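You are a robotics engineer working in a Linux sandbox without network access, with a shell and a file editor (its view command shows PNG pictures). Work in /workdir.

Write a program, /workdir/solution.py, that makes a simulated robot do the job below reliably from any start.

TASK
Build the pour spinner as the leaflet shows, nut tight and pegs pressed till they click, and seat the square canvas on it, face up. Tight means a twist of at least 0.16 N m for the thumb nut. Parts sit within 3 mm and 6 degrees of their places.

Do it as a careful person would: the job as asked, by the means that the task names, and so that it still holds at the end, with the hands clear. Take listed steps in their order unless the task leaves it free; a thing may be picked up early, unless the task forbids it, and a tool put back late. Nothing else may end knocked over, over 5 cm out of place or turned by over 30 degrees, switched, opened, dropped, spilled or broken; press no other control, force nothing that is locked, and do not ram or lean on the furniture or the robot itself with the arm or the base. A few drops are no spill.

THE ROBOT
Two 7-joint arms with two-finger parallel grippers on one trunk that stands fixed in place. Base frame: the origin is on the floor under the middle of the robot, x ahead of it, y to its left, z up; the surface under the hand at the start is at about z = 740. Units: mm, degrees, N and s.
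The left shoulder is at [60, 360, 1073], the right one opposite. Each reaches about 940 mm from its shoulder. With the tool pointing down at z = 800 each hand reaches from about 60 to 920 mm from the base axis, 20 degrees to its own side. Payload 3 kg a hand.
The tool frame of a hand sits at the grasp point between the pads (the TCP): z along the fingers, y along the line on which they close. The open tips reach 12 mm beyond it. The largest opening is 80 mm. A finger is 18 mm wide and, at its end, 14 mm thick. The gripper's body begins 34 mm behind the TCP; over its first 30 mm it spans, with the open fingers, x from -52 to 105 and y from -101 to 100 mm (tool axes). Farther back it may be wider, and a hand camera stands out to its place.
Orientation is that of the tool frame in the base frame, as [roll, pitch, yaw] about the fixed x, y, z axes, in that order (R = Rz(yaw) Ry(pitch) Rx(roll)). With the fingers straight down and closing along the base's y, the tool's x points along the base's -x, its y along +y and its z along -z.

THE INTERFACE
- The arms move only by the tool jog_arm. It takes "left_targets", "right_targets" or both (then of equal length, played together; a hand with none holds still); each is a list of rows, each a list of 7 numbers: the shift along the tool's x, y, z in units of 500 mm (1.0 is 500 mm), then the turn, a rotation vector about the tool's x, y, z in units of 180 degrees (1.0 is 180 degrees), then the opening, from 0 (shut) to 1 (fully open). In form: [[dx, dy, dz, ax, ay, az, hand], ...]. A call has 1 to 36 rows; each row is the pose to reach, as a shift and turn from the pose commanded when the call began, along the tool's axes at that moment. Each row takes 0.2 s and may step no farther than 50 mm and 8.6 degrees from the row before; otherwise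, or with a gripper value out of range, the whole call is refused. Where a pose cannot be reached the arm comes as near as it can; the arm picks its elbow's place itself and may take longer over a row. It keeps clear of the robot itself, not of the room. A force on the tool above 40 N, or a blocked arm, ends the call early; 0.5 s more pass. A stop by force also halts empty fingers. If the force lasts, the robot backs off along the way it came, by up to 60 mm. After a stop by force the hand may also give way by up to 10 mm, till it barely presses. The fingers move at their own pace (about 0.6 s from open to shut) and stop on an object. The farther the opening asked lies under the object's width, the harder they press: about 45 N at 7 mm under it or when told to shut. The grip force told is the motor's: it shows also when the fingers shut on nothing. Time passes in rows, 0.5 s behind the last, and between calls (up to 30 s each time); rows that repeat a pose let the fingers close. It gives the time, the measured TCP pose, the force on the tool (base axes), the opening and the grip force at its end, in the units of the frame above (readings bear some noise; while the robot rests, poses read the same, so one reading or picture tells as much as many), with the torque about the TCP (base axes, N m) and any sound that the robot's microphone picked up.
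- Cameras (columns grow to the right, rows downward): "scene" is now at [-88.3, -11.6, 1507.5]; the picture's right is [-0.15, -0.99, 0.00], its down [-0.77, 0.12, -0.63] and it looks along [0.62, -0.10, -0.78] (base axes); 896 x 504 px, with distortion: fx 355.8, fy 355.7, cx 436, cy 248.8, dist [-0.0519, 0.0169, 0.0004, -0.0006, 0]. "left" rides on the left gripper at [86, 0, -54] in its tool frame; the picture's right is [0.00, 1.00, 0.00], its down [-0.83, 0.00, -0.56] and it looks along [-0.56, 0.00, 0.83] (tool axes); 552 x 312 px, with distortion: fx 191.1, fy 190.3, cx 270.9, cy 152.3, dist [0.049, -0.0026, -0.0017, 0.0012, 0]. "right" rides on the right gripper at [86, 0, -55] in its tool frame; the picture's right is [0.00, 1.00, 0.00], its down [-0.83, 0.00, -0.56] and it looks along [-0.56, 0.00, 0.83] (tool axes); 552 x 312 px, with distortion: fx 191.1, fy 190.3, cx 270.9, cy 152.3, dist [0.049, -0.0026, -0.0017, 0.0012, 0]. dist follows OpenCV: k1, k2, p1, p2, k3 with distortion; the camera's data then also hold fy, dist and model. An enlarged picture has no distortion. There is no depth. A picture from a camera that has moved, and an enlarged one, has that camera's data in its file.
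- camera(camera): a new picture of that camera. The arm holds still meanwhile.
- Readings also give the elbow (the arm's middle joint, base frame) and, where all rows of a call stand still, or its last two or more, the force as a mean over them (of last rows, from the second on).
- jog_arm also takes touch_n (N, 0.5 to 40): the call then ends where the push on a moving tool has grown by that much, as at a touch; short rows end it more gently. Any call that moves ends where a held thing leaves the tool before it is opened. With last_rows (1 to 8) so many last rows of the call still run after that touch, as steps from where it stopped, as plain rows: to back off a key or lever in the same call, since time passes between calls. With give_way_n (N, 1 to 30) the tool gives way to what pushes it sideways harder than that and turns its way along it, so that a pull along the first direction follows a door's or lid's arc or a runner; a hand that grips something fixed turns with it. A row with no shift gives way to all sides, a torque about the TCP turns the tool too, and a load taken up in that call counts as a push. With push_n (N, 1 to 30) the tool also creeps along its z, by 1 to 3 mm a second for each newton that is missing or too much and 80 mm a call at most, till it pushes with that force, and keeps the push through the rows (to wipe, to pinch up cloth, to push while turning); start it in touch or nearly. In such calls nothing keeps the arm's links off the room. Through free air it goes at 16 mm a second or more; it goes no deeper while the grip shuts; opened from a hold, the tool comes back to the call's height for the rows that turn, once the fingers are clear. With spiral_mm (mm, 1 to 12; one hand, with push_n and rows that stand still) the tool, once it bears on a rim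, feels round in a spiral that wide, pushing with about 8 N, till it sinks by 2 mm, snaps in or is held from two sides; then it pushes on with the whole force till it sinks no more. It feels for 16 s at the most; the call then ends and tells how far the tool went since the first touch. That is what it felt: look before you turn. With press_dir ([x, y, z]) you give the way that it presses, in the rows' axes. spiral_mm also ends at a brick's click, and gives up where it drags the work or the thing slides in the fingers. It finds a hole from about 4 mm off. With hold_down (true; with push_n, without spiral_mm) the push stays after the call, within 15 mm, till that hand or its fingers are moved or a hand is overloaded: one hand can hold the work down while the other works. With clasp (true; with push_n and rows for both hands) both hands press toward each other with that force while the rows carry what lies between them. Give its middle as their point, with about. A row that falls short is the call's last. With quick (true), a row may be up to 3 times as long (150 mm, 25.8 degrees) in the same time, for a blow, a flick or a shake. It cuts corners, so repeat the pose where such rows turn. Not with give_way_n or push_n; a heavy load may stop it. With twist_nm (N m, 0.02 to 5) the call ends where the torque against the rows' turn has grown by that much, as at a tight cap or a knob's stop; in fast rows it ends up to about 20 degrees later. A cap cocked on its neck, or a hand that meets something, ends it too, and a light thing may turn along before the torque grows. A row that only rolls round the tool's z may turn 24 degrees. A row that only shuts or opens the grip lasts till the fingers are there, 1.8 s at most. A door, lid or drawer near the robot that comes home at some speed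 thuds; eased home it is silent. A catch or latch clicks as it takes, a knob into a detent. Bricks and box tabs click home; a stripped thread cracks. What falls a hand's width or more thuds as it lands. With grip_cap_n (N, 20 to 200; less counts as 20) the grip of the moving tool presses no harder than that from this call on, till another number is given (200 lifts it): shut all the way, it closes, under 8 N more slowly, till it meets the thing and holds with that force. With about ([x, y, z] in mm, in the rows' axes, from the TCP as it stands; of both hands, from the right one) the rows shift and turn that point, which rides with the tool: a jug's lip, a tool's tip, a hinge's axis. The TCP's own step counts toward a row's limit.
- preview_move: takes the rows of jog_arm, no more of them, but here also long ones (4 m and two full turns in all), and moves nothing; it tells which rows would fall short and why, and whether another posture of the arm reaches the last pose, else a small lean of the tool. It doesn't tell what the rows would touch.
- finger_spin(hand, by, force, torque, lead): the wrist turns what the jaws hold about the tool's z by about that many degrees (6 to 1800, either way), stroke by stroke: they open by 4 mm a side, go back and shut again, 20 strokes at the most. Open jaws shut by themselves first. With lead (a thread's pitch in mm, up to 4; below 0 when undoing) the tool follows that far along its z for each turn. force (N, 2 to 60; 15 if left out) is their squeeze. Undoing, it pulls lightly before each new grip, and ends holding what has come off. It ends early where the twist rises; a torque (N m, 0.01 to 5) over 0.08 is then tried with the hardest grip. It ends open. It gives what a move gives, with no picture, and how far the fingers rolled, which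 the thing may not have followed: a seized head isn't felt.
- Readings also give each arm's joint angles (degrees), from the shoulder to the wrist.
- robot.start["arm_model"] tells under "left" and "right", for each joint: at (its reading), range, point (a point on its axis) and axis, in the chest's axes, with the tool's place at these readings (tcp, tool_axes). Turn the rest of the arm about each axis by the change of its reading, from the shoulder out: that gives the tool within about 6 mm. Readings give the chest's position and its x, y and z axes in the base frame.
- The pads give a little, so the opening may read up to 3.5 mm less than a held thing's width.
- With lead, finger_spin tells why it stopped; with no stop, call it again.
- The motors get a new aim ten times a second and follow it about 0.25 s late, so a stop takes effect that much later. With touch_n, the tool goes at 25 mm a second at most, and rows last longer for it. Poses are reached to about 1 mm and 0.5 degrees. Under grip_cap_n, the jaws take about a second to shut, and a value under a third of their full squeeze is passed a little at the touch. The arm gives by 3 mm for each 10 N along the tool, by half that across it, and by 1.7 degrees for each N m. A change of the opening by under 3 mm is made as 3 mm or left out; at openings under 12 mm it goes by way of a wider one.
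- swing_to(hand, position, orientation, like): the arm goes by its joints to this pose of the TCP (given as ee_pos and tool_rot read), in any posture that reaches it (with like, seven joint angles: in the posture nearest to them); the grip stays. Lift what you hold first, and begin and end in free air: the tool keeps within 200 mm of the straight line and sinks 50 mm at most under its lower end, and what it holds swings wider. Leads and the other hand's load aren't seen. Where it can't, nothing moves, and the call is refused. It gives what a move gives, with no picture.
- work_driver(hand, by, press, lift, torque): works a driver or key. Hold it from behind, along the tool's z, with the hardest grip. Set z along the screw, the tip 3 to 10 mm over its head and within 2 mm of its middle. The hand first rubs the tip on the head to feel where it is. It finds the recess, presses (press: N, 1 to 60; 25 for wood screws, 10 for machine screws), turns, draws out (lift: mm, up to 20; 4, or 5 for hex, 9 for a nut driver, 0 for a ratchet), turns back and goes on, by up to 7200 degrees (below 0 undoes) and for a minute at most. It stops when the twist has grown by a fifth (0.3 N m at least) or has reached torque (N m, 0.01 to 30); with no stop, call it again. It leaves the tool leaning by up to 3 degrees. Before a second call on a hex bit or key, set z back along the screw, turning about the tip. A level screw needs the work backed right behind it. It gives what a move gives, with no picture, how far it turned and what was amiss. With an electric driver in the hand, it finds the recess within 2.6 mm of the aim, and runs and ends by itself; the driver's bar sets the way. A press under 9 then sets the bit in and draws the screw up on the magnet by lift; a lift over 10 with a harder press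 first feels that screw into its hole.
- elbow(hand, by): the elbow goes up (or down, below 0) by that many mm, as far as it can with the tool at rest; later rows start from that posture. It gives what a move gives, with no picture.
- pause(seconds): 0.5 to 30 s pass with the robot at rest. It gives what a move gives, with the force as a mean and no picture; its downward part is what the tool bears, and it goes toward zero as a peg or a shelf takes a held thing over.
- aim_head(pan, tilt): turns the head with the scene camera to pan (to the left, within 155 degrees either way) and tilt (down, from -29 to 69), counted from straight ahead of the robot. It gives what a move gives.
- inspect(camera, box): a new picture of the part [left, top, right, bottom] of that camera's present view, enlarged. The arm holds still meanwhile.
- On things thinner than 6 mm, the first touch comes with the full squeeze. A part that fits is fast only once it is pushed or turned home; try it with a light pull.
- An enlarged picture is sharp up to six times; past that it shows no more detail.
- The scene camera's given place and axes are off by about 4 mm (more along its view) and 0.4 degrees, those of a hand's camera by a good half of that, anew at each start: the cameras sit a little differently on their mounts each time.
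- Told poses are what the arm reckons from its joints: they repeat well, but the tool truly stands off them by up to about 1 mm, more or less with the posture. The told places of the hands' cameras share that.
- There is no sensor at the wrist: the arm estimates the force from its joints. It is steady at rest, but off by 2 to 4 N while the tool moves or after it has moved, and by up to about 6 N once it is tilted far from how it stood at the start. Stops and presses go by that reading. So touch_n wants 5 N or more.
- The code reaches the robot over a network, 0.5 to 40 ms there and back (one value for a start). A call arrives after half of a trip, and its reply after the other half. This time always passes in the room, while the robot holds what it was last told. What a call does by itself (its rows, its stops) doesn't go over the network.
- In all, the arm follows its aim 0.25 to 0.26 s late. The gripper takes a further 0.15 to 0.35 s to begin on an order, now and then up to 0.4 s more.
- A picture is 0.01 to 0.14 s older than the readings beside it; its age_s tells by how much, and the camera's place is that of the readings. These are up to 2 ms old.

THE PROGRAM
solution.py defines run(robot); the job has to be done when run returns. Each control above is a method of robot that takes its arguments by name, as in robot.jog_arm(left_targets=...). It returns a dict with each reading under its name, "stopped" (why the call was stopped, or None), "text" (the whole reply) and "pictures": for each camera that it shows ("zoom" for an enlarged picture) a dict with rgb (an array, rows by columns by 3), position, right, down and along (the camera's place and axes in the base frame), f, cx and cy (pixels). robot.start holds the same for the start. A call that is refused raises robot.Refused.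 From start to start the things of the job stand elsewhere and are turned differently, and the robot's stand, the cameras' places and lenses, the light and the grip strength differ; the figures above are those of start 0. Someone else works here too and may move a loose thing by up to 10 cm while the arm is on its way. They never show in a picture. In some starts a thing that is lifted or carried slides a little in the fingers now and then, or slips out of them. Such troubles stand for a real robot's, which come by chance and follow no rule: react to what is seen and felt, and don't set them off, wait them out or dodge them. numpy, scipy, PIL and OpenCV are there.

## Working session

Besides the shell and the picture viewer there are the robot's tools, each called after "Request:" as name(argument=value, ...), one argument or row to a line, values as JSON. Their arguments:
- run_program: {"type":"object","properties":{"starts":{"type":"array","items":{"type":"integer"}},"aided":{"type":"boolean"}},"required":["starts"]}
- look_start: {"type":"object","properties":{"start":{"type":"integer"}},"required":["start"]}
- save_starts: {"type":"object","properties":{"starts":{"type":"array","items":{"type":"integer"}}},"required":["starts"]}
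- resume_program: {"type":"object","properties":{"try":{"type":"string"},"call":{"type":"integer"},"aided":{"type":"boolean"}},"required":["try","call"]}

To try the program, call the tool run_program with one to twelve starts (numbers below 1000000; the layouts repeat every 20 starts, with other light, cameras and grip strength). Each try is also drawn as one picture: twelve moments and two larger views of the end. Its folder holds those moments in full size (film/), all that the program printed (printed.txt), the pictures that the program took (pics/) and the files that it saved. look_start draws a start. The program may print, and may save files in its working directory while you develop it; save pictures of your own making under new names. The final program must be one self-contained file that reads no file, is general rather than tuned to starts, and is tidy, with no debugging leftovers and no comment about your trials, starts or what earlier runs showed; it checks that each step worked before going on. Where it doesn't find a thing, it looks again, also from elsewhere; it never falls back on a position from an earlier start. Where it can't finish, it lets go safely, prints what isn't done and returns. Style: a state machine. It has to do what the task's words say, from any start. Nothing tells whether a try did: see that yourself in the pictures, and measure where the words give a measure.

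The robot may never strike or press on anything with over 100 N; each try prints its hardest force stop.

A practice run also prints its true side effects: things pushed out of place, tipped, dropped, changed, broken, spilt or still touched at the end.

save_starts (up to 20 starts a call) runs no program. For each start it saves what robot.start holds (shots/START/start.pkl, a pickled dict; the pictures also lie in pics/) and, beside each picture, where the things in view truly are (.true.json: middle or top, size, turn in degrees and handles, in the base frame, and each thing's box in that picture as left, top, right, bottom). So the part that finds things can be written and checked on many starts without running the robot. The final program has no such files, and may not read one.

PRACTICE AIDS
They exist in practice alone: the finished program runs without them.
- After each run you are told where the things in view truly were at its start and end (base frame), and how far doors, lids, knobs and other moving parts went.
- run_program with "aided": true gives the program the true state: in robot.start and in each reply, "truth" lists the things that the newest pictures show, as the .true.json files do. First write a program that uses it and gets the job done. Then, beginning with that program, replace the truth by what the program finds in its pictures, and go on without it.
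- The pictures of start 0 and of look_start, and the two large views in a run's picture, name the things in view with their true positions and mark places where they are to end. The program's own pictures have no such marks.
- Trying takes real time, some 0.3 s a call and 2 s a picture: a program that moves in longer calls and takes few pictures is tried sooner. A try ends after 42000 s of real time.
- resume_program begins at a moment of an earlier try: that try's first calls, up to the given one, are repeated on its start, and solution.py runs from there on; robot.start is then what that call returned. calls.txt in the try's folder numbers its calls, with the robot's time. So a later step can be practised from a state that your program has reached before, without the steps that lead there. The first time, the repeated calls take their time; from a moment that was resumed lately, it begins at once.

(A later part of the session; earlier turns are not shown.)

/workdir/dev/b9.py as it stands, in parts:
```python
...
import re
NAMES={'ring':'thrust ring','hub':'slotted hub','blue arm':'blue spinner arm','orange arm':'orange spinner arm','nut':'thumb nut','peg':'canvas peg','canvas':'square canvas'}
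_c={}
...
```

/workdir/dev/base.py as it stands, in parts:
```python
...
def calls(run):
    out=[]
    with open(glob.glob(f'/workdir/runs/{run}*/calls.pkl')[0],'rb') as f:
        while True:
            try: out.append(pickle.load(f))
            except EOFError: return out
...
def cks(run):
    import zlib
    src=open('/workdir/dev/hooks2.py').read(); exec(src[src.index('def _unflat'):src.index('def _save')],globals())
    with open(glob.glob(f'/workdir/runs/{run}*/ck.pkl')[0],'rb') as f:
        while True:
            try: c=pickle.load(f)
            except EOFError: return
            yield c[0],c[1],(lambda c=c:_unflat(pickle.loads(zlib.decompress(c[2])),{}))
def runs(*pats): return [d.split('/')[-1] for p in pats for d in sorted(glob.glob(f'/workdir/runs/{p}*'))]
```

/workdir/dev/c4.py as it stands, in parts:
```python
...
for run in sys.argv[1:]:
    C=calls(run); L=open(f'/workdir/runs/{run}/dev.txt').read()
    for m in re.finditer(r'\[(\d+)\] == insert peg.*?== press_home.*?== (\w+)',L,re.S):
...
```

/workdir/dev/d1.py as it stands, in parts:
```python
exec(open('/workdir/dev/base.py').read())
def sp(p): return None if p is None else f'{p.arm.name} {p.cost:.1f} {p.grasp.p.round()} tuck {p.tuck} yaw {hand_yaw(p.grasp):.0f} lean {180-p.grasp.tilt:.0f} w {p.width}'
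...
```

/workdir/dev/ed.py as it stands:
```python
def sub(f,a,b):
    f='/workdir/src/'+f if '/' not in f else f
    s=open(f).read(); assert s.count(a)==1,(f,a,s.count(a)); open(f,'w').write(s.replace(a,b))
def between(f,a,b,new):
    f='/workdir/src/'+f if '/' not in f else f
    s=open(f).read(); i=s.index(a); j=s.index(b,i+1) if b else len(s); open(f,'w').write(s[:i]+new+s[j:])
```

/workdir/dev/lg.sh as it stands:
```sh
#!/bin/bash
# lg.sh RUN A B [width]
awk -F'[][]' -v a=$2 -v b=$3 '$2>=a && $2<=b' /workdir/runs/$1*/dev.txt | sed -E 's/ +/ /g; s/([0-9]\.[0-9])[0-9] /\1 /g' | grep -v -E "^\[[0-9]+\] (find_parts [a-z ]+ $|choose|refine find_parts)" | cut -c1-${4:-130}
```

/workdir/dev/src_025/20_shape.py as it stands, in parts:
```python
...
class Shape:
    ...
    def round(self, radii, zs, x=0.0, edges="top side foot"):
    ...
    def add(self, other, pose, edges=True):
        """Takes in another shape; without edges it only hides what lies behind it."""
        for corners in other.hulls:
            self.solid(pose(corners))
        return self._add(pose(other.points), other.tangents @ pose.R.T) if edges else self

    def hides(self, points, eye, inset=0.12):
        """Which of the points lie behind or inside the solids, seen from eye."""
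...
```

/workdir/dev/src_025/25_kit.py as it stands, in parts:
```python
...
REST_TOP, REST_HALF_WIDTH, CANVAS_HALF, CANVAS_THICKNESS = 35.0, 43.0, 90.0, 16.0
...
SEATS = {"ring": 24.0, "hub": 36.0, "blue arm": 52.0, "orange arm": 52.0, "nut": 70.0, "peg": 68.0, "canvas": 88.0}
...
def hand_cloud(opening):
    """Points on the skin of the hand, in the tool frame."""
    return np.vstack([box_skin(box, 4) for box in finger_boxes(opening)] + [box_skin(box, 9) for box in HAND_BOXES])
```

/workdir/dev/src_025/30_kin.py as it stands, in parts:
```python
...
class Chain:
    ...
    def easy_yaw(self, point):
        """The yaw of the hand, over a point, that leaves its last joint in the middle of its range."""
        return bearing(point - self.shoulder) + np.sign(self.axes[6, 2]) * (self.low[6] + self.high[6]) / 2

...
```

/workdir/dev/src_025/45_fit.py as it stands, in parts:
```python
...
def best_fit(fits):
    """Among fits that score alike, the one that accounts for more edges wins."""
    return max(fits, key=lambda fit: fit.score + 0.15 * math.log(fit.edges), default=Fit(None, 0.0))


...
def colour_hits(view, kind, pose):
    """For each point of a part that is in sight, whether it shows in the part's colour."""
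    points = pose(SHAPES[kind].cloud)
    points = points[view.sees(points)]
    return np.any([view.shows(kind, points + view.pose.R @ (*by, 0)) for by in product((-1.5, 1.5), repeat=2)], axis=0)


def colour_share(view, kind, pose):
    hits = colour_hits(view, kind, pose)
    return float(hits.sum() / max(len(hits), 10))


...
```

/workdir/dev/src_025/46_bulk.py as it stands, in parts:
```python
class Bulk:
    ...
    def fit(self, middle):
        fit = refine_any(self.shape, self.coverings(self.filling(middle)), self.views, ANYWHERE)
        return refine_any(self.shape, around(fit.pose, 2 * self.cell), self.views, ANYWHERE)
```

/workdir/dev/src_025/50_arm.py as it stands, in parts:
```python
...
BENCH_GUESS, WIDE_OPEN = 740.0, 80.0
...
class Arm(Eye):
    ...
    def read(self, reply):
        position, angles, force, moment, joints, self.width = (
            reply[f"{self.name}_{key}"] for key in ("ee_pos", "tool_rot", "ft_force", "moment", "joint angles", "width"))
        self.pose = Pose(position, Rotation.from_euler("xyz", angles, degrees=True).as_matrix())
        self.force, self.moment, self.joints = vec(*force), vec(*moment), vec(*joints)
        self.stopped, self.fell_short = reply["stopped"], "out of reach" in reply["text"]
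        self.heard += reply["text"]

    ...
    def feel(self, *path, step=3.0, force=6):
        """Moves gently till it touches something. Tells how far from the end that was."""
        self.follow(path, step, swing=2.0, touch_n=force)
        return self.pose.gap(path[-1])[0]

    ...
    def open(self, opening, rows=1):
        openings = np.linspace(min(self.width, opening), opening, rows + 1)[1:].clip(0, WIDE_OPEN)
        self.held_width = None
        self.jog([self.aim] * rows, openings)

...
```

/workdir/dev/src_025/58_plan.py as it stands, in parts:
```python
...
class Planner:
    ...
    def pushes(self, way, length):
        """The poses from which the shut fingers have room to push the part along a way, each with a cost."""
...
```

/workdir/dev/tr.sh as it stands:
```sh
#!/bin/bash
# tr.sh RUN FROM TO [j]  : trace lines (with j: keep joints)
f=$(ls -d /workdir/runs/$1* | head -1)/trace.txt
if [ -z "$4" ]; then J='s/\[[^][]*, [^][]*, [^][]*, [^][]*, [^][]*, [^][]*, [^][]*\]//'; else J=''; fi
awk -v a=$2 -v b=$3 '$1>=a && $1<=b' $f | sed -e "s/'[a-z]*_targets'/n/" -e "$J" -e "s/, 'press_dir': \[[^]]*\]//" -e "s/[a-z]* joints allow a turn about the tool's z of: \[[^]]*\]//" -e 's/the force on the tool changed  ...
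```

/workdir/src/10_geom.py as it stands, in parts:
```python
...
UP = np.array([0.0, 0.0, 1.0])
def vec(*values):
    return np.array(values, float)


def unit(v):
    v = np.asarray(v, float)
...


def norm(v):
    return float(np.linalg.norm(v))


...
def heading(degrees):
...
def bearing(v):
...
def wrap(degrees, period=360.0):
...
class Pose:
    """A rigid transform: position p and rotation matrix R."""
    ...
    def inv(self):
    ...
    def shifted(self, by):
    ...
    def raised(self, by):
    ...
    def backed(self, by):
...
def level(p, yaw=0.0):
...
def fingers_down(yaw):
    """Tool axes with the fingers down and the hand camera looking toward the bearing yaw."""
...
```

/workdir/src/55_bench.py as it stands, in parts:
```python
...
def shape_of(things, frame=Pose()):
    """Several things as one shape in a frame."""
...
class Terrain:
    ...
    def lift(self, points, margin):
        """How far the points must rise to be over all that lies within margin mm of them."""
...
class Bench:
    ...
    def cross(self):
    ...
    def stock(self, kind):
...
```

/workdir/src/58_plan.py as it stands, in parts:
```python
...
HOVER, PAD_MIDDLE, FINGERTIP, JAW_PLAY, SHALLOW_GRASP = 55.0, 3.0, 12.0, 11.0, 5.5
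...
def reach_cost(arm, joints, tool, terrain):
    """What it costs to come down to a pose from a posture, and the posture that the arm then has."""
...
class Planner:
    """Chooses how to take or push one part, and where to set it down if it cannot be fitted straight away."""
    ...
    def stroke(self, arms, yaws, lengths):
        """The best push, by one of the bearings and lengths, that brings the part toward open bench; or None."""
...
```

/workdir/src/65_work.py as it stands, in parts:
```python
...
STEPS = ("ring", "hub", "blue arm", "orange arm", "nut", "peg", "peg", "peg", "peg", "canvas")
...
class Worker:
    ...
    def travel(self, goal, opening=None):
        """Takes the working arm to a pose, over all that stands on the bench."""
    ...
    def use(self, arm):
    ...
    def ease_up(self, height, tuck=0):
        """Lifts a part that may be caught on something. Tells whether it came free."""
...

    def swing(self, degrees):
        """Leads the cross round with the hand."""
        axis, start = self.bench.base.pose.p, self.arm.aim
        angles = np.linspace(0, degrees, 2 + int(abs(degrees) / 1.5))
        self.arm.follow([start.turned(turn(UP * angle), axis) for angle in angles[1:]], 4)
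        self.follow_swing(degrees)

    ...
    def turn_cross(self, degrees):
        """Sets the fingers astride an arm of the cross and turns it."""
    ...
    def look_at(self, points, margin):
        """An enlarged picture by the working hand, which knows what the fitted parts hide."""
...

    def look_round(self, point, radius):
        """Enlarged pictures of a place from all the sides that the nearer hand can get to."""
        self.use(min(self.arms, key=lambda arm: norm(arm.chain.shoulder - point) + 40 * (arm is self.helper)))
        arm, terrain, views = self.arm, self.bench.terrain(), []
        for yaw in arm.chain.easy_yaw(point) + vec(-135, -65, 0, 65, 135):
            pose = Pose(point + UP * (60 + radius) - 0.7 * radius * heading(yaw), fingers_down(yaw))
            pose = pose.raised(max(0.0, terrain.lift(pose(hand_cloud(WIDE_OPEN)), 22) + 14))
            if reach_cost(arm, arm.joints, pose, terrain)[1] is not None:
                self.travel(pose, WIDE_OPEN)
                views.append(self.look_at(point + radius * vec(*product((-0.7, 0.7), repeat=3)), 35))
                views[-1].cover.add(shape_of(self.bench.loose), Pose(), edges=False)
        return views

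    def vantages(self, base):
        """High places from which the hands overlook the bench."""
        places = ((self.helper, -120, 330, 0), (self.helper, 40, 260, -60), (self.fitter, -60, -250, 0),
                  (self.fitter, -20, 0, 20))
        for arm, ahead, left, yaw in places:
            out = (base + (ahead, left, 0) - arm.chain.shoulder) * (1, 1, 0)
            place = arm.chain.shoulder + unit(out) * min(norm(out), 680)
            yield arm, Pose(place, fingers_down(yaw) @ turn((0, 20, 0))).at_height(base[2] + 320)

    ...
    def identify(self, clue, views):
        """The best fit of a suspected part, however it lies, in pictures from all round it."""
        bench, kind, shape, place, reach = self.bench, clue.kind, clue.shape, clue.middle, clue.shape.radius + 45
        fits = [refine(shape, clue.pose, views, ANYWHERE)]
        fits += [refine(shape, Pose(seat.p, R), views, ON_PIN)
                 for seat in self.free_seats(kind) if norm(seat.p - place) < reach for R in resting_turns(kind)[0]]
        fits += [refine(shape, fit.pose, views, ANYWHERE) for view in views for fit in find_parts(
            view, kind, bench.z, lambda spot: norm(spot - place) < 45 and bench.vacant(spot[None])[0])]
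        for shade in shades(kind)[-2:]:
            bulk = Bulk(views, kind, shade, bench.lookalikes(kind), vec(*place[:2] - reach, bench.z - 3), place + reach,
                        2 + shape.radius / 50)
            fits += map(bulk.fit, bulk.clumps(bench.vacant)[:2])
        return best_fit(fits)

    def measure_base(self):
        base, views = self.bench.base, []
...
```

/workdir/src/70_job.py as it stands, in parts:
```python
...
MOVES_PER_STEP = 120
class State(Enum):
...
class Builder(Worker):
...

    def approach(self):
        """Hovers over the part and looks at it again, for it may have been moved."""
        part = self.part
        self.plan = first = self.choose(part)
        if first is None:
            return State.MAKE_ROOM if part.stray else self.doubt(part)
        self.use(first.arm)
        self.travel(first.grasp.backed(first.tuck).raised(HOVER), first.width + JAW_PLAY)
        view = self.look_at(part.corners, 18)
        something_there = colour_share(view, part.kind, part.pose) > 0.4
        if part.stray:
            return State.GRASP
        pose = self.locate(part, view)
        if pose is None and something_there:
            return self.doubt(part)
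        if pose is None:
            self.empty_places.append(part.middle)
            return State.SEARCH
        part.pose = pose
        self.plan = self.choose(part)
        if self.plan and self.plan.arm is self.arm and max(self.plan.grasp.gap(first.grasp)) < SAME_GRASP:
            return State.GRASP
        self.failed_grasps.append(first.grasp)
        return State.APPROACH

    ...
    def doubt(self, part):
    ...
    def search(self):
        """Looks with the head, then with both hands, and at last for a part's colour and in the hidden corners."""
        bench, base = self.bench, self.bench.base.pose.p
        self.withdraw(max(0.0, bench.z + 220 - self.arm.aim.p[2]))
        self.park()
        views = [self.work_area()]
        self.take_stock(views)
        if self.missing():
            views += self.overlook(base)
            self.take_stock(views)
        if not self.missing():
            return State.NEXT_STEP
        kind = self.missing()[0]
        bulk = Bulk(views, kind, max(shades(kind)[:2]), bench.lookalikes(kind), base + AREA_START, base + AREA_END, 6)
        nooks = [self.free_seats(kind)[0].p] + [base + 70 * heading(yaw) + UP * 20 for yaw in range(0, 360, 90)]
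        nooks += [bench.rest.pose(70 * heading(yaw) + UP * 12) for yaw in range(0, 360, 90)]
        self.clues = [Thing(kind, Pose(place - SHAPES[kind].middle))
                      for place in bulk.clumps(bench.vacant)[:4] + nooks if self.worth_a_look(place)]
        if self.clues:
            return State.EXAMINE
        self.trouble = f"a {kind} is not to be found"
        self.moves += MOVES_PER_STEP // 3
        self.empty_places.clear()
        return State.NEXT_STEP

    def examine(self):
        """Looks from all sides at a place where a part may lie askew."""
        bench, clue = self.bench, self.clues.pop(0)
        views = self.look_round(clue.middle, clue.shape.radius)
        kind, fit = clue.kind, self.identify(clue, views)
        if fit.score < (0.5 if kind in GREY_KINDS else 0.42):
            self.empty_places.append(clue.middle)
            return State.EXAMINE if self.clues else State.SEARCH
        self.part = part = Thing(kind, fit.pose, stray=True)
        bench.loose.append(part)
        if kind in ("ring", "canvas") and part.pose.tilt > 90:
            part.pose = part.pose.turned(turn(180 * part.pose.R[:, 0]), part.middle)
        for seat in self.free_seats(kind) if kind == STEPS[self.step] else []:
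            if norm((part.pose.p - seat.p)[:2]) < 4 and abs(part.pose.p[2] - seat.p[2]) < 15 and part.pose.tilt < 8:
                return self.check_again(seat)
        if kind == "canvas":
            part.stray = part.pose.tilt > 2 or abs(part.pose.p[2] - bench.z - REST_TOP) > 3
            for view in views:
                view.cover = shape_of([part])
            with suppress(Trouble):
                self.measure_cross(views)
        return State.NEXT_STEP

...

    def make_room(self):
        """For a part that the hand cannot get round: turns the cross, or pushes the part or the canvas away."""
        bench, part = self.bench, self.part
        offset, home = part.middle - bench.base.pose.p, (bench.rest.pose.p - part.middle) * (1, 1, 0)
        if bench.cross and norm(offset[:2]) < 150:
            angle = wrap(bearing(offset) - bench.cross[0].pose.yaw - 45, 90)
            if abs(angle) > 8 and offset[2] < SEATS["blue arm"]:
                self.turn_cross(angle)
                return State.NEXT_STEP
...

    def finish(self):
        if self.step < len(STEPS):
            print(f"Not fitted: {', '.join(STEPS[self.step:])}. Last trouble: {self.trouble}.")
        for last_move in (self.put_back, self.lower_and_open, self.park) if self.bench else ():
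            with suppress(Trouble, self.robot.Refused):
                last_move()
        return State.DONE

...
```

```bash
cd /workdir; cat > dev/d4.py <<'EOF'
exec(open('/workdir/dev/base.py').read())
import re
for run in runs(sys.argv[1]):
    L=open(f'/workdir/runs/{run}/dev.txt').read().split('\n'); C=calls(run)
    s=next((int(l[1:l.index(']')]) for l in L if 'SABOT' in l),None)
    rest=next(f() for n,name,f in cks(run) if name=='approach').bench.rest.pose
    rest=level(rest.p,wrap(rest.yaw,180))
    out=[]; seen=[]
    for n,(name,kw,r) in enumerate(C):
        if s and n>=s-8 and not isinstance(r,str):
            for t in r.get('truth',[]):
                q=rest.inv()(t['centre'])
                if t['name']=='canvas peg' and abs(q[:2]).max()<135 and q[2]<20 and all(norm(q-x)>4 for x in seen): seen.append(q); out.append(f'{n}:{q[:2].round().astype(int).tolist()}')
    acts=[re.sub(r'\s+',' ',re.sub(r'rv\[.*?\]','',l)) for l in L if s and ('stroke' in l or 'TROUBLE' in l or ('tuck 30' in l and 'choose' in l)) and int(l[1:l.index(']')])>s]
    print(run,s,' '.join(out)); [print('     ',a[:110]) for a in list(dict.fromkeys(acts))[:7]]
EOF
python3 dev/d4.py 026; sed -n 140,168p src/45_fit.py; cat src/40_view.py
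```

```text
026_start102 195 187:[-48, -121] 194:[-56, -75]
      [499] stroke None
      [499] stroke right cost 18.8 tuck 0 [ 598.37 -370.35 790.45] to [ 596. -331. 790.]
      [542] choose right cost 17.3 [ 540. -346. 758.] tuck 30 yaw -115 lean 47 release [364. 84. 764.]
      [605] TROUBLE the fingers did not close on the part
026_start104 104 96:[-79, -120] 97:[-75, -121] 103:[-101, -71] 353:[-71, -86]
      [349] stroke right cost 10.3 tuck 30 [ 557.43 -321.22 758. ] to [ 593. -431. 758.]
      [379] choose right cost 32.4 [ 606. -387. 758.] tuck 30 yaw -99 lean 47 release [466. 2. 759.]
026_start105 153 145:[54, -118] 152:[63, -71]
026_start106 191 184:[78, -123] 190:[104, -74]
      [372] TROUBLE the part slipped out of the fingers
      [598] stroke None
      [598] stroke right cost 18.4 tuck 0 [ 591.97 -393.08 789.73] to [ 591. -354. 790.]
      [705] TROUBLE the fingers did not close on the part
      [749] TROUBLE the right arm did not get through: out of reach
026_start107 82 74:[-61, 131] 75:[55, -123] 81:[83, -62]
026_start108 90 82:[34, -119] 89:[53, -93] 416:[131, -94]
      [156] TROUBLE the part slipped out of the fingers
      [413] stroke right cost 7.3 tuck 30 [ 571.74 -369.29 757.11] to [ 679. -411. 757.]
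026_start109 None 
026_start120 169 162:[-61, -118] 168:[-67, -81]
      [460] stroke None
      [460] stroke right cost 18.4 tuck 0 [ 634.2 -230.64 789.48] to [ 632. -270. 789.]
026_start121 None 
026_start122 83 76:[53, -123] 77:[57, -124] 82:[75, -73]
      [432] stroke None
      [432] stroke left cost 18.8 tuck 0 [ 584.8 -156.27 789.81] to [ 587. -195. 790.]
      [564] stroke None
      [788] stroke None
026_start123 200 193:[63, -123] 199:[53, -74]
      [476] stroke None
      [476] stroke right cost 18.6 tuck 0 [ 569.08 -300.53 789.61] to [ 583. -337. 790.]
026_start124 87 80:[5, -123] 81:[1, -123] 82:[15, -125] 86:[41, -86] 650:[76, -71]
      [434] TROUBLE the part slipped out of the fingers
      [646] stroke right cost 13.0 tuck 30 [ 673.22 -395.72 758.05] to [ 788. -405. 758.]
      [1187] stroke None
      [1187] stroke right cost 18.8 tuck 0 [ 675.95 -402.24 789.44] to [ 679. -363. 789.]
    """Outlines of the patches in a part's colour."""
    scale = view.scale(view.on_plane((view.width / 2, view.height / 2), support))
    for shade in shades(kind)[:2]:
        mask = view.mask(kind, shade)
        for operation, mm in ((cv2.MORPH_CLOSE, 1.0), (cv2.MORPH_OPEN, 1.5)):
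            side = 2 * max(1, round(mm * scale)) + 1
            mask = cv2.morphologyEx(mask, operation, cv2.getStructuringElement(cv2.MORPH_ELLIPSE, (side, side)))
        yield from cv2.findContours(mask, cv2.RETR_EXTERNAL, cv2.CHAIN_APPROX_SIMPLE)[0]


def find_parts(view, kind, support, wanted):
    """All parts of a kind that lie on the height support in a picture, at places that wanted accepts."""
    shape, found = SHAPES[kind], []
    extent = np.sort(np.ptp(shape.corners, axis=0))
    for contour in blobs(view, kind, support):
        place = view.on_plane(contour[:, 0].mean(0), support + extent[0] / 2)
        area = cv2.contourArea(contour) / view.scale(place) ** 2
        if not (wanted(place) and 0.4 * extent[0] < area / extent[2] < 2.5 * extent[1]):
            continue
        blob = cv2.drawContours(np.zeros((view.height, view.width), np.uint8), [contour], 0, 1, -1)
        guesses = guess_from_blob(view, kind, blob, support)
        fits = []
        for guess in guesses:
            if guess.score > max(0.6, guesses[0].score - 0.12):
                fit = refine(shape, guess.pose, [view], ON_SUPPORT)
                fits.append(fit._replace(score=(fit.score + guess.score) / 2))
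        found.append(best_fit(fits))
    return sorted((fit for fit in found if fit.score > 0.6), key=lambda fit: -fit.score)

# ------------------------------------------------------------------ pictures

COLOURS = {
    "bench": lambda green, red, light: (np.abs(green) < 0.055) & (red > -0.13) & (red < 0.2),
    "base": lambda green, red, light: (green < -0.055) & (np.abs(red) < 0.35) & (light < -0.3),
    "ring": lambda green, red, light: (abs(green + 0.135) < 0.085) & (abs(red - 0.155) < 0.145),
    "hub": lambda green, red, light: (abs(green + 0.155) < 0.095) & (abs(red + 0.075) < 0.125),
    "blue arm": lambda green, red, light: red < -0.55,
    "orange arm": lambda green, red, light: (red > 0.75) & (green > -0.28 * red) & (green < 0.06 * red),
    "nut": lambda green, red, light: (red > 0.4) & (green > 0.07 * red),
    "peg": lambda green, red, light: (red > 0.45) & (green < -0.33 * red),
    "canvas": lambda green, red, light: (green < -0.055) & (np.abs(red - 0.1) < 0.15) & (light > -0.25),
}
GREY_KINDS = ("ring", "hub", "canvas")


def shades(kind):
    """The least brightnesses to try for a part's colour. Only brightness tells a grey part from the base."""
    return (-math.inf, -0.55, -0.3) if kind in GREY_KINDS else (-math.inf,)


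def camera_pose(picture):
    axes = np.column_stack([picture["right"], picture["down"], picture["along"]])
    return Pose(picture["position"], turn(turn_of(axes)))


class View:
    """A picture with its camera; cover is a shape, in the base frame, that blocks part of the sight."""

    def __init__(self, picture, pose=None, bench_tint=None, cover=None):
        self.picture = picture
        self.rgb = np.asarray(picture["rgb"])
        self.height, self.width = self.rgb.shape[:2]
        self.pose = pose or camera_pose(picture)
        self.bench_tint = bench_tint
        self.cover = cover or Shape()
        self.masks = {}

    def project(self, points):
        q = self.pose.inv()(points)
        depth = np.maximum(q[..., 2], 1e-3)
        x, y = (q[..., 0] / depth).clip(-2.5, 2.5), (q[..., 1] / depth).clip(-2.5, 2.5)
        if self.picture.get("dist") is not None:
            k1, k2, p1, p2, k3 = self.picture["dist"]
            r2 = np.minimum(x * x + y * y, 4)
            gain = 1 + r2 * (k1 + r2 * (k2 + r2 * k3))
            x, y = (x * gain + 2 * p1 * x * y + p2 * (r2 + 2 * x * x),
                    y * gain + p1 * (r2 + 2 * y * y) + 2 * p2 * x * y)
        f = self.picture["f"]
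        return np.stack([x * f + self.picture["cx"], y * self.picture.get("fy", f) + self.picture["cy"]], -1)

    def inside(self, uv, border=2):
        u, v = uv[..., 0], uv[..., 1]
        return (u >= border) & (v >= border) & (u < self.width - 1 - border) & (v < self.height - 1 - border)

    def scale(self, point):
        """Pixels per mm at a point."""
        return self.picture["f"] / max(self.pose.inv()(point)[2], 20)

    def box(self, points, margin):
        """The box to enlarge so as to show the points with a margin in mm."""
        uv = self.project(points).clip(0, (self.width, self.height))
        size = vec(self.width, self.height)
        extent = np.ptp(uv, axis=0) + 2 * margin * self.scale(np.mean(points, axis=0))
        half = size * np.clip((extent / size).max(), 1 / 6, 0.95) / 2
        middle = np.clip((uv.min(0) + uv.max(0)) / 2, half, size - half)
        return [int(value) for value in (*(middle - half), *(middle + half))]

    @staticmethod
    def sample(image, uv):
        return cv2.remap(image, uv.astype(np.float32), None, cv2.INTER_LINEAR, borderMode=cv2.BORDER_REPLICATE)

    @cached_property
    def smooth(self):
        return cv2.GaussianBlur(self.rgb.astype(np.float32), (0, 0), 0.9)

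    @cached_property
    def grain(self):
        """The change of colour per pixel below which an edge is taken for noise."""
        slope = np.linalg.norm(self.smooth[::3, 2:] - self.smooth[::3, :-2], axis=2) / 2
        return max(1.5, 2.0 * float(np.median(slope)))

    @cached_property
    def tint(self):
        """Per pixel: green against magenta, red against blue, and the log of the brightness."""
        r, g, b = np.moveaxis(np.log(self.smooth + 8), -1, 0)
        return np.dstack([g - (r + b) / 2, r - b, (r + g + b) / 3])

    def mask(self, kind, shade=-math.inf):
        """The pixels that have the colour of a kind of thing, judged against the bench's colour."""
        if (kind, shade) not in self.masks:
            green, red, light = np.moveaxis(self.tint - self.bench_tint, -1, 0)
            self.masks[kind, shade] = np.uint8(COLOURS[kind](green, red, light) & (light > shade))
        return self.masks[kind, shade]

    def shows(self, kind, points, shade=-math.inf):
        """Which of the points have the colour of a kind of thing in the picture."""
        uv = self.project(points)
        shown = self.inside(uv)
        columns, rows = np.round(uv * shown[:, None]).astype(int).T
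        return shown & (self.mask(kind, shade)[rows, columns] > 0)

    def sees(self, points):
        return self.inside(self.project(points), 4) & ~self.cover.hides(points, self.pose.p, -0.8)

    def on_plane(self, uv, z):
        """Where the ray through a pixel meets the height z."""
        f = self.picture["f"]
        lens = np.array([[f, 0, self.picture["cx"]], [0, self.picture.get("fy", f), self.picture["cy"]], [0, 0, 1]])
        dist = self.picture.get("dist")
        x, y = cv2.undistortPoints(vec(*uv)[None, None], lens, None if dist is None else vec(*dist)).ravel()
        ray = self.pose.R @ vec(x, y, 1)
        return self.pose.p + ray * (z - self.pose.p[2]) / min(ray[2], -1e-3)

    def plan(self, image, points):
        """The image laid out over a grid of points, and which of them the picture covers."""
        uv = self.project(points)
        return self.sample(image.astype(np.float32), uv), self.inside(uv)


class Window:
    """A small square copy of a picture round a pixel, for comparing outlines."""

    SIZE = 96

    def __init__(self, view, middle, reach):
        self.view, self.corner, self.zoom = view, middle - reach, self.SIZE / (2 * reach)

    def cut(self, image):
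        return cv2.warpAffine(image, self.zoom * np.column_stack([np.eye(2), -self.corner]), (self.SIZE, self.SIZE))

    def silhouette(self, shape, pose):
        image = np.zeros((self.SIZE, self.SIZE), np.uint8)
        uv = np.round((self.view.project(pose(shape.corners)) - self.corner) * self.zoom * 16).astype(np.int32)
        for hull in np.split(uv, np.cumsum([len(corners) for corners in shape.hulls])[:-1]):
            cv2.fillConvexPoly(image, cv2.convexHull(hull), 1, shift=4)
        return image
```

```bash
cd /workdir && for a in "120 425 461" "122 400 433" "123 440 477"; do set -- $a; echo "-- $1"; dev/lg.sh 026_start$1 $2 $3 | grep -E "==|identify|clumps" | cut -c1-110; done; echo; dev/lg.sh 026_start124 600 720 | grep -E "==|identify|clumps|stroke" | cut -c1-130; dev/tr.sh 026_start124 646 652 | cut -c1-200; grep -n "force" runs/026_start108/trace.txt | grep -v "changed by as much\|finger_spin" | cut -c1-330
```

```text
-- 120
[430] == grasp peg [435.0 31.2 740.4 ] rv[-0. 0. -0.]
[434] == offer peg 
[440] == insert peg 
[446] == press_home peg 
[456] == let_go peg 
[459] == check peg 
[460] == next_step peg 
[460] == approach peg [ 631.7 -264.6 737.81] rv[ 2.5 -0.4 0. ]
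[460] == make_room peg 
-- 122
[401] == next_step peg 
[401] == approach peg [415.6 48.5 740.8 ] rv[ 0. 0. -80.1]
[404] == grasp peg [416.3 45.4 740.73] rv[ -0. 0. -80.1]
[408] == offer peg 
[414] == insert peg 
[419] == press_home peg 
[428] == let_go peg 
[431] == check peg 
[432] == next_step peg 
[432] == approach peg [ 661.7 -254.3 741.15] rv[ 1.8 -4.7 0. ]
[432] == make_room peg 
-- 123
[443] == set_down peg 
[448] == next_step peg 
[448] == approach peg [408.9 53.6 740.76] rv[ 0. 0. 179.8]
[451] == grasp peg [409.5 52.8 740.71] rv[ -0. -0. 179.8]
[455] == offer peg 
[461] == insert peg 
[464] == press_home peg 
[472] == let_go peg 
[475] == check peg 
[476] == next_step peg 
[476] == approach peg [ 580.7 -332.5 738.71] rv[ 3.2 1.4 -0. ]
[476] == make_room peg 

[613] refine identify peg s=0.3 at [ 676.7 -370.7 743. ] d=[-2.0 -2.3 4.97] r=[-3.9 4.3 0.2]
[613] clumps [[718.0, -390.0, 753.0]]
[613] == next_step peg 
[613] == approach peg [416.9 46.2 740.48] rv[0. 0. 0.]
[616] == grasp peg [419.6 47.0 740.44] rv[ 0. 0. -0.]
[620] == offer peg 
[627] == insert peg 
[633] == press_home peg 
[642] == let_go peg 
[645] == check peg 
[646] == next_step peg 
[646] == approach peg [ 727.4 -377.0 752.09] rv[ 64.4 -63.3 5.6]
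[646] == make_room peg 
[646] stroke right cost 13.0 tuck 30 [ 673.2 -395.7 758.05] rv[-104.1 -95.9 -45.3] to [ 788. -405. 758.]
[652] == review peg 
[657] == search peg 
[675] clumps []
[675] == examine peg 
[690] refine identify peg s=0.1 at [ 723.1 -153.5 793.2] d=[ 1.3 -0.3 -0.75] r=[-3.8 -3.3 -0.3]
[690] refine identify peg s=0.1 at [ 722.1 -154. 809. ] d=[ 0.3 -0.8 0.5 ] r=[ 0.3 0.1 -0. ]
[690] clumps []
[690] == examine peg 
[707] refine identify peg s=0.1 at [729.7 -88.7 745.2] d=[ 0.0 1.3 -0.82] r=[ 0.8 1.4 -0. ]
[707] clumps []
[707] == examine peg 
646 None inspect r {camera: right,box: [205,126,338,201]} 
647 1231.6 jog r {n: 17} [656.1,-364.0,830.0] [160.2,-32.9,119.0] [1.5,-0.8,-2.2] 0.0 22.3 
648 1233.1 jog r {n: 5} [671.7,-417.5,808.1] [179.8,-47.1,85.3] [-0.4,-0.5,-0.2] 0.0 22.5 
649 1234.2 pause r {seconds: 0.5} [670.9,-417.0,808.0] [179.8,-47.0,85.4] [0.3,-0.8,0.9] 0.0 22.1 
650 1241.9 jog r {n: 36,touch_n: 8} [751.7,-401.8,757.6] [179.8,-47.0,85.4] [1.6,-1.8,-1.4] 0.0 22.3 
651 1244.2 jog r {n: 9,touch_n: 8} [787.7,-405.5,758.1] [179.8,-47.0,85.4] [0.0,-2.1,-1.8] 0.0 22.5 
652 1251.6 jog r {n: 34,touch_n: 9} [786.1,-426.7,833.4] [179.8,-47.0,85.3] [-0.3,-2.5,-1.5] 0.0 22.3 
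89:89 171.9 jog_arm r {'right_targets': 6} [590.9, -395.8, 759.2] [-180.0, -47.1, 73.3] [1.4, 0.9, -0.6] 4.4 0.0 [-52.8, 44.6, 38.6, 124.6, 44.4, 30.5, 43.6] right joints allow a turn about the tool's z of: [80.0, -320.0] | stops so far: 1, the hardest at 43 N | stopped in row 5 (right hand): the force on the tool passed its lim
```

```bash
cd /workdir && grep -n -A22 "def hides" src/20_shape.py; cat src/30_kin.py; cat > /tmp/e4.py <<'EOF'
exec(open('/workdir/dev/ed.py').read())
between('65_work.py','    def look_round(self, point, radius):','    def vantages','''    def viewpoints(self, point, radius):
        """Hand poses with a free sight of a place, from the sides that the arm can get to; low if need be."""
        arm, bench, terrain = self.arm, self.bench, self.bench.terrain()
        things = shape_of(bench.fixtures + bench.fitted + bench.loose)
        for yaw in arm.chain.easy_yaw(point) + np.linspace(-140, 140, 9):
            for away, height in ((0.7 * radius, 60 + radius), (50, 35), (100, 35)):
                pose = Pose(point + UP * height - away * heading(yaw), fingers_down(yaw))
                pose = pose.raised(max(0.0, terrain.lift(pose(hand_cloud(WIDE_OPEN)), 22) + 14))
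                eye = (pose @ arm.mount).p
                hidden = things.hides((point + radius * unit(eye - point))[None], eye)[0]
                if not hidden and reach_cost(arm, arm.joints, pose, terrain)[1] is not None:
                    yield pose
                    break

    def look_round(self, point, radius):
        """Up to five enlarged pictures of a place, by the nearer hand."""
        self.use(min(self.arms, key=lambda arm: norm(arm.chain.shoulder - point) + 40 * (arm is self.helper)))
        poses, views = list(self.viewpoints(point, radius)), []
        for pose in poses[::1 + len(poses) // 6]:
            self.travel(pose, WIDE_OPEN)
            views.append(self.look_at(point + radius * vec(*product((-0.7, 0.7), repeat=3)), 35))
            views[-1].cover.add(shape_of(self.bench.loose), Pose(), edges=False)
        return views

''')
sub('65_work.py','''        return best_fit(fits)

    def measure_base''','''        return best_fit(fit for fit in fits if colour_share(views, kind, fit.pose) > 0.5)

    def measure_base''')
sub('45_fit.py','''def colour_share(view, kind, pose):
    hits = colour_hits(view, kind, pose)
''','''def colour_share(views, kind, pose):
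    hits = np.concatenate([colour_hits(view, kind, pose) for view in views])
''')
import re
for f in ('65_work.py','70_job.py'):
    s=open('/workdir/src/'+f).read(); open('/workdir/src/'+f,'w').write(s.replace('colour_share(view,','colour_share([view],'))
sub('70_job.py','bench.rest.pose(70 * heading(yaw) + UP * 12) for yaw in range(0, 360, 90)]','bench.rest.pose(80 * heading(yaw) + UP * 12) for yaw in range(0, 360, 60)]')
sub('70_job.py','''        kind, fit = clue.kind, self.identify(clue, views)
        if fit.score <''','''        kind, fit = clue.kind, views and self.identify(clue, views)
        if not views or fit.score <''')
between('70_job.py','    def make_room(self):','    def finish(self):','''    def pushes(self):
        """What to push, by which bearings and lengths, to free the part. A canvas over it goes aside first."""
        part, rest = self.part, self.bench.rest.pose
        home = (rest.p - part.middle) * (1, 1, 0)
        if part.kind == "canvas":
            yield part, bearing(home) + vec(0, -20, 20), [norm(home)]
            return
        for canvas in self.bench.stock("canvas"):
            way = rest.R[:, 1] * np.sign(home @ rest.R[:, 1])
            length = REST_HALF_WIDTH - 10 - (canvas.pose.p - rest.p) @ way
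            if length > 6 and np.abs(canvas.pose.inv()(part.middle)).max() < CANVAS_HALF + 25:
                yield canvas, [bearing(way)], [length]
        yield part, rest.yaw + np.arange(0, 360, 22.5), (50, 110)

    def make_room(self):
        """For a part that the hand cannot get round: turns the cross, or pushes the part or the canvas away."""
        bench, offset = self.bench, self.part.middle - self.bench.base.pose.p
        if bench.cross and norm(offset[:2]) < 150:
            angle = wrap(bearing(offset) - bench.cross[0].pose.yaw - 45, 90)
            if abs(angle) > 8 and offset[2] < SEATS["blue arm"]:
                self.turn_cross(angle)
                return State.NEXT_STEP
        for thing, yaws, lengths in self.pushes():
            if stroke := Planner(bench, thing, self.fitter).stroke(self.arms, yaws, lengths):
                self.push(thing, stroke)
                return State.REVIEW if thing is self.part else self.doubt(self.part)
        self.trouble = f"the hand cannot get at a {self.part.kind}"
        self.shifted.append(self.part)
        self.moves += MOVES_PER_STEP // 4
        return State.SEARCH if self.part.kind == STEPS[self.step] else State.NEXT_STEP

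''')
sub('65_work.py','''    def swing(self, degrees):''','''    def push(self, thing, stroke):
        entry = stroke.start.backed(stroke.tuck)
        self.use(stroke.arm)
        self.travel(entry.raised(30), 0)
        self.arm.feel(entry, stroke.start, stroke.end, step=4, force=8)
        thing.pose = thing.pose.shifted((self.arm.pose.p - stroke.start.p) * (0.9, 0.9, 0))
        self.ease_up(HOVER, stroke.tuck)

    def swing(self, degrees):''')
EOF
python3 /tmp/e4.py; dev/lg.sh 026_start102 590 705 | grep -E "==|scoop|TROUBLE|measure_canvas" | cut -c1-170;  dev/tr.sh 026_start102 599 606 | cut -c1-200; python3 dev/tp.py 026_start102 "square canvas"; dev/lg.sh 026_start106 690 825 | grep -E "==|scoop|TROUBLE|measure_canvas" | cut -c1-170; python3 dev/tp.py 026_start106 "square canvas"; dev/tr.sh 026_start106 745 751 j | cut -c1-260
```

```text
65:    def hides(self, points, eye, inset=0.12):
66-        """Which of the points lie behind or inside the solids, seen from eye."""
67-        hidden = np.zeros(len(points), bool)
68-        for planes in self.solids:
69-            near = points @ planes[:, :3].T + planes[:, 3] + inset
70-            rate = planes[:, :3] @ eye + planes[:, 3] + inset - near
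71-            crossing = -near / np.where(np.abs(rate) < 1e-9, 1e-9, rate)
72-            enter = np.where(rate <= -1e-9, crossing, 0).max(1).clip(0)
73-            leave = np.where(rate > -1e-9, crossing, 1).min(1).clip(None, 1)
74-            hidden |= enter < leave
75-        return hidden
76-
77-    def outline(self, eye):
78-        """Points and tangents of all the edges that show from eye."""
79-        points, tangents = [self.points], [self.tangents]
80-        for x, (r0, r1), (z0, z1) in self.walls:
81-            sight = eye - vec(x, 0, z0)
82-            cosine = (r0 + (r1 - r0) * sight[2] / (z1 - z0)) / max(norm(sight[:2]), 1e-6)
83-            if abs(cosine) < 0.95:
84-                for side in (-1, 1):
85-                    out = heading(bearing(sight) + side * math.degrees(math.acos(cosine)))
86-                    line = self._segment(vec(x, 0, z0) + r0 * out, vec(x, 0, z1) + r1 * out)
87-                    points.append(line[0])
# ------------------------------------------------------------------ kinematics

STRETCHED_ELBOW, TURNED_WRIST = 32.0, 115.0


class Chain:
    """The joints of one arm, from the robot's arm model."""

    def __init__(self, model, chest):
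        self.zero = vec(*model["at"])
        self.low, self.high = np.array(model["range"], float).T
        self.points = chest(model["point"])
        self.axes = unit(model["axis"]) @ chest.R.T
        self.tool = chest @ Pose(model["tcp"], turn(turn_of(np.array(model["tool_axes"]).T)))
        self.shoulder = self.points[0]

    def forward(self, q):
        """The tool's pose, and a point and the axis of each joint."""
        R, p = np.eye(3), np.zeros(3)
        points, axes = np.empty((7, 3)), np.empty((7, 3))
        for k, (point, axis) in enumerate(zip(self.points, self.axes)):
            points[k], axes[k] = R @ point + p, R @ axis
            R = R @ turn(axis * (q[k] - self.zero[k]))
            p = points[k] - R @ point
        return Pose(p, R) @ self.tool, points, axes

    def slack(self, q):
        """Degrees left to the nearest joint end, to a stretched elbow or to a wrist that turns over."""
        return float(min((q - self.low).min(), (self.high - q).min(), q[3] - STRETCHED_ELBOW, TURNED_WRIST - abs(q[4])))

    def easy_yaw(self, point):
        """The yaw of the hand, over a point, that leaves its last joint in the middle of its range."""
        return bearing(point - self.shoulder) + np.sign(self.axes[6, 2]) * (self.low[6] + self.high[6]) / 2

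    def attitude(self, pose):
        """The hand's yaw, counted as its last joint can take it, and its lean as a rotation vector."""
        lean, easy = turn_onto(-UP, pose.R[:, 2]), self.easy_yaw(pose.p)
        return easy + wrap(hand_yaw(pose) - easy), turn_of(lean)

    def sweep(self, start, goal, step=30.0, swing=7.5):
        """Poses along a straight move that turns the way in which the wrist can."""
        (yaw, lean), (last_yaw, last_lean) = self.attitude(start), self.attitude(goal)
        count = max(1, norm(goal.p - start.p) / step, math.hypot(last_yaw - yaw, norm(last_lean - lean)) / swing)
        return [Pose(start.p + (goal.p - start.p) * share,
                     turn(lean + (last_lean - lean) * share) @ fingers_down(yaw + (last_yaw - yaw) * share))
                for share in np.linspace(0, 1, math.ceil(count) + 1)]

    def solve(self, pose, q, rounds=30):
        """The posture near q that reaches the pose, or None."""
        q = np.array(q, float)
        for _ in range(rounds):
            tool, points, axes = self.forward(q)
            spin = cv2.Rodrigues(pose.R @ tool.R.T)[0].ravel()
            error = np.concatenate([(pose.p - tool.p) / 300, spin])
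            if norm(error) < 1e-3:
                return q
            J = np.vstack([np.cross(axes, tool.p - points).T / 300, axes.T])
            step = np.degrees(J.T @ np.linalg.solve(J @ J.T + 1e-3 * np.eye(6), error))
            q = np.clip(q + step * min(1, 20 / np.abs(step).max()), self.low, self.high)
        return None

    def follow(self, q, *goals):
        """The postures along moves from goal to goal, or None where one falls short."""
        postures = [q]
        for start, goal in zip((self.forward(q)[0],) + goals, goals):
            for pose in self.sweep(start, goal, 80, 18)[1:]:
                postures.append(self.solve(pose, postures[-1], 12))
                if postures[-1] is None:
                    return None
        return postures[1:]

[598] refine_any measure_canvas canvas s=1.0 [ 590.1 -228.3 776.33] rv[ 0. -0. 3.7]
[598] plan_scoop slant 0.8 cost 18.0 yaw -176 along 22.0 [ 663. -246. 813.] dip 53.5 [ 641. -247. 791.] dip 53.5 [ 636. -247. 879.
[605] TROUBLE the fingers did not close on the part
[605] == recover canvas 
[609] == review canvas 
[609] == search canvas 
[627] == examine canvas 
[642] == next_step canvas 
[642] == take_canvas canvas 
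[642] plan_scoop slant 0 cost 13.9 yaw -179 along -9.0 [ 641. -186. 792.] dip 52.3 [ 608. -187. 788.] dip 52.3 [ 607. -176. 851.] 
[650] == set_down canvas 
[650] plan_scoop slant 0 cost 0.9 yaw 93 along -9.0 [ 606. -350. 801.] dip 36.5 [ 604. -317. 801.] dip 36.5 [ 605. -330. 826.] dip
[660] == next_step canvas 
[660] == take_canvas canvas 
[673] == take_canvas canvas 
[682] refine_any measure_canvas canvas s=0.8 [ 587.5 -250.0 776.67] rv[-0. -0. 92.9]
[682] plan_scoop slant 0 cost 0.9 yaw 93 along 9.0 [ 583. -340. 801.] dip 36.5 [ 581. -307. 801.] dip 36.5 [ 582. -319. 824.] dip 
[690] == seat_canvas canvas 
[690] plan_scoop slant 0 cost 0.0 yaw 89 along 9.0 [ 599. -142. 863.] dip 15.5 [ 600. -109. 863.] dip 15.5 [ 600. -116. 864.] dip 
[700] == check_canvas canvas 
[703] refine_any measure_canvas canvas s=1.0 [610.4 -40.6 829.23] rv[-0.5 -0.3 88.7]
[703] == next_step canvas 
[703] == finish canvas 
599 1186.0 jog r {n: 15} [662.9,-245.5,842.7] [143.7,0.2,-86.4] [-0.4,2.9,1.9] 80.1 0.1 
600 1187.0 pause r {seconds: 0.5} [662.7,-245.3,842.4] [143.7,0.2,-86.4] [-0.3,2.6,1.5] 80.1 0.0 
601 None inspect r {camera: scene,box: [375,168,524,252]} 
602 1194.0 jog r {n: 13,touch_n: 10} [640.9,-247.8,791.0] [143.7,0.2,-86.4] [-0.9,2.3,2.2] 80.1 0.0 
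603 1198.2 jog r {n: 18,touch_n: 12} [636.3,-247.1,878.3] [124.7,-0.1,-86.2] [0.5,3.1,2.5] 80.1 0.2 
604 1200.5 jog r {n: 8} [636.2,-247.3,878.7] [124.6,-0.1,-86.3] [0.6,2.9,3.2] 17.8 0.0 
605 1201.4 jog r {n: 1} [636.2,-247.3,878.7] [124.6,-0.1,-86.3] [0.5,2.9,3.2] 0.0 19.6 
606 1203.0 jog r {n: 1} [636.2,-247.3,878.7] [124.6,-0.1,-86.3] [0.6,2.9,3.2] 80.1 0.0 
0 [592, -260, 783] -87 0 | 506 [590, -228, 783] -87 0 | 613 [557, -198, 773] -90 12 | 653 [591, -239, 817] 179 19 | 663 [587, -250, 783] -177 0 | 693 [611, -34, 872] 178 10 | 703 [610, -40, 837] 179 0 | 
[698] refine_any measure_canvas canvas s=1.0 [ 588.0 -250.7 775.63] rv[-0. 0. 1.5]
[698] plan_scoop slant 0 cost 16.9 yaw -178 along 22.0 [ 671. -271. 792.] dip 52.0 [ 638. -271. 792.] dip 52.0 [ 639. -271. 870.] 
[705] TROUBLE the fingers did not close on the part
[705] == recover canvas 
[708] == review canvas 
[708] == search canvas 
[726] == examine canvas 
[741] == next_step canvas 
[741] == take_canvas canvas 
[741] plan_scoop slant 0 cost 14.8 yaw -175 along -9.0 [ 619. -213. 790.] dip 55.1 [ 587. -216. 786.] dip 55.1 [ 593. -205. 842.] 
[749] TROUBLE the right arm did not get through: out of reach
[749] == recover canvas 
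[750] == set_down canvas 
[750] plan_scoop slant 0 cost 0.8 yaw 91 along -9.0 [ 600. -373. 800.] dip 36.5 [ 600. -340. 800.] dip 36.5 [ 600. -353. 825.] dip
[760] == review canvas 
[760] == search canvas 
[778] == examine canvas 
[793] == next_step canvas 
[793] == take_canvas canvas 
[802] refine_any measure_canvas canvas s=1.0 [ 585.5 -273.6 775.26] rv[ -0.1 -0.2 -178.6]
[802] plan_scoop slant 0 cost 0.8 yaw 91 along 9.0 [ 579. -363. 800.] dip 36.6 [ 578. -330. 800.] dip 36.6 [ 578. -342. 823.] dip 
[810] == seat_canvas canvas 
[810] plan_scoop slant 0 cost 0.0 yaw 89 along 9.0 [ 599. -145. 863.] dip 10.0 [ 599. -112. 863.] dip 10.0 [ 599. -116. 861.] dip 
[820] == check_canvas canvas 
[823] refine_any measure_canvas canvas s=0.9 [609.2 -39.6 828.96] rv[-0.1 -0.6 88.9]
[823] == next_step canvas 
[823] == finish canvas 
0 [590, -284, 783] -89 0 | 605 [589, -250, 783] -89 0 | 712 [539, -231, 774] -87 12 | 753 [591, -264, 819] 178 18 | 764 [586, -274, 783] -179 0 | 813 [611, -34, 870] 179 9 | 823 [610, -40, 837] 179 0 | 
745 1402.6 jog r {n: 14,touch_n: 12} [593.2,-205.2,841.3] [119.0,-10.8,-86.5] [1.6,-1.9,-2.5] 80.0 0.1 [23.2,65.3,-16.3,55.5,15.3,122.8,-79.3] 
746 1406.3 jog r {n: 8} [593.2,-205.6,840.8] [118.8,-10.6,-86.5] [1.5,-1.8,-2.1] 16.0 9.1 [23.1,65.5,-16.2,55.2,15.3,123.0,-79.4] 
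747 1407.9 jog r {n: 1} [593.1,-205.5,840.9] [118.5,-10.8,-86.4] [1.6,-1.6,-2.3] 15.5 38.2 [23.0,65.9,-16.1,54.6,15.3,123.5,-79.2] 
748 1410.3 jog r {n: 7,touch_n: 10} [617.4,-202.3,855.2] [119.0,-10.9,-86.9] [1.9,-0.7,-2.8] 15.5 37.9 [15.7,80.2,-7.7,24.1,12.2,137.2,-72.8] 
749 1411.0 jog r {n: 2} [617.5,-202.2,855.3] [119.1,-10.9,-86.9] [2.1,-0.5,-2.7] 15.5 38.0 [15.7,80.2,-7.8,24.2,12.2,137.2,-72.8] right hand out of reach,approached as far as the arm can: row 1 (row 1: the arm is stretched; short by 15.0 mm and 0.0 degrees) | 
750 1413.4 jog r {n: 9,touch_n: 9} [617.7,-202.2,875.4] [119.0,-10.9,-86.9] [1.7,-1.0,-3.4] 15.5 38.1 [15.9,75.2,-6.9,30.5,11.0,136.0,-73.1] 
751 1418.5 jog r {n: 22} [600.6,-353.8,847.6] [109.8,-0.2,-178.5] [-1.7,1.7,-1.1] 15.5 38.2 [-3.7,38.7,-16.0,110.6,70.1,90.0,-62.6] 
```

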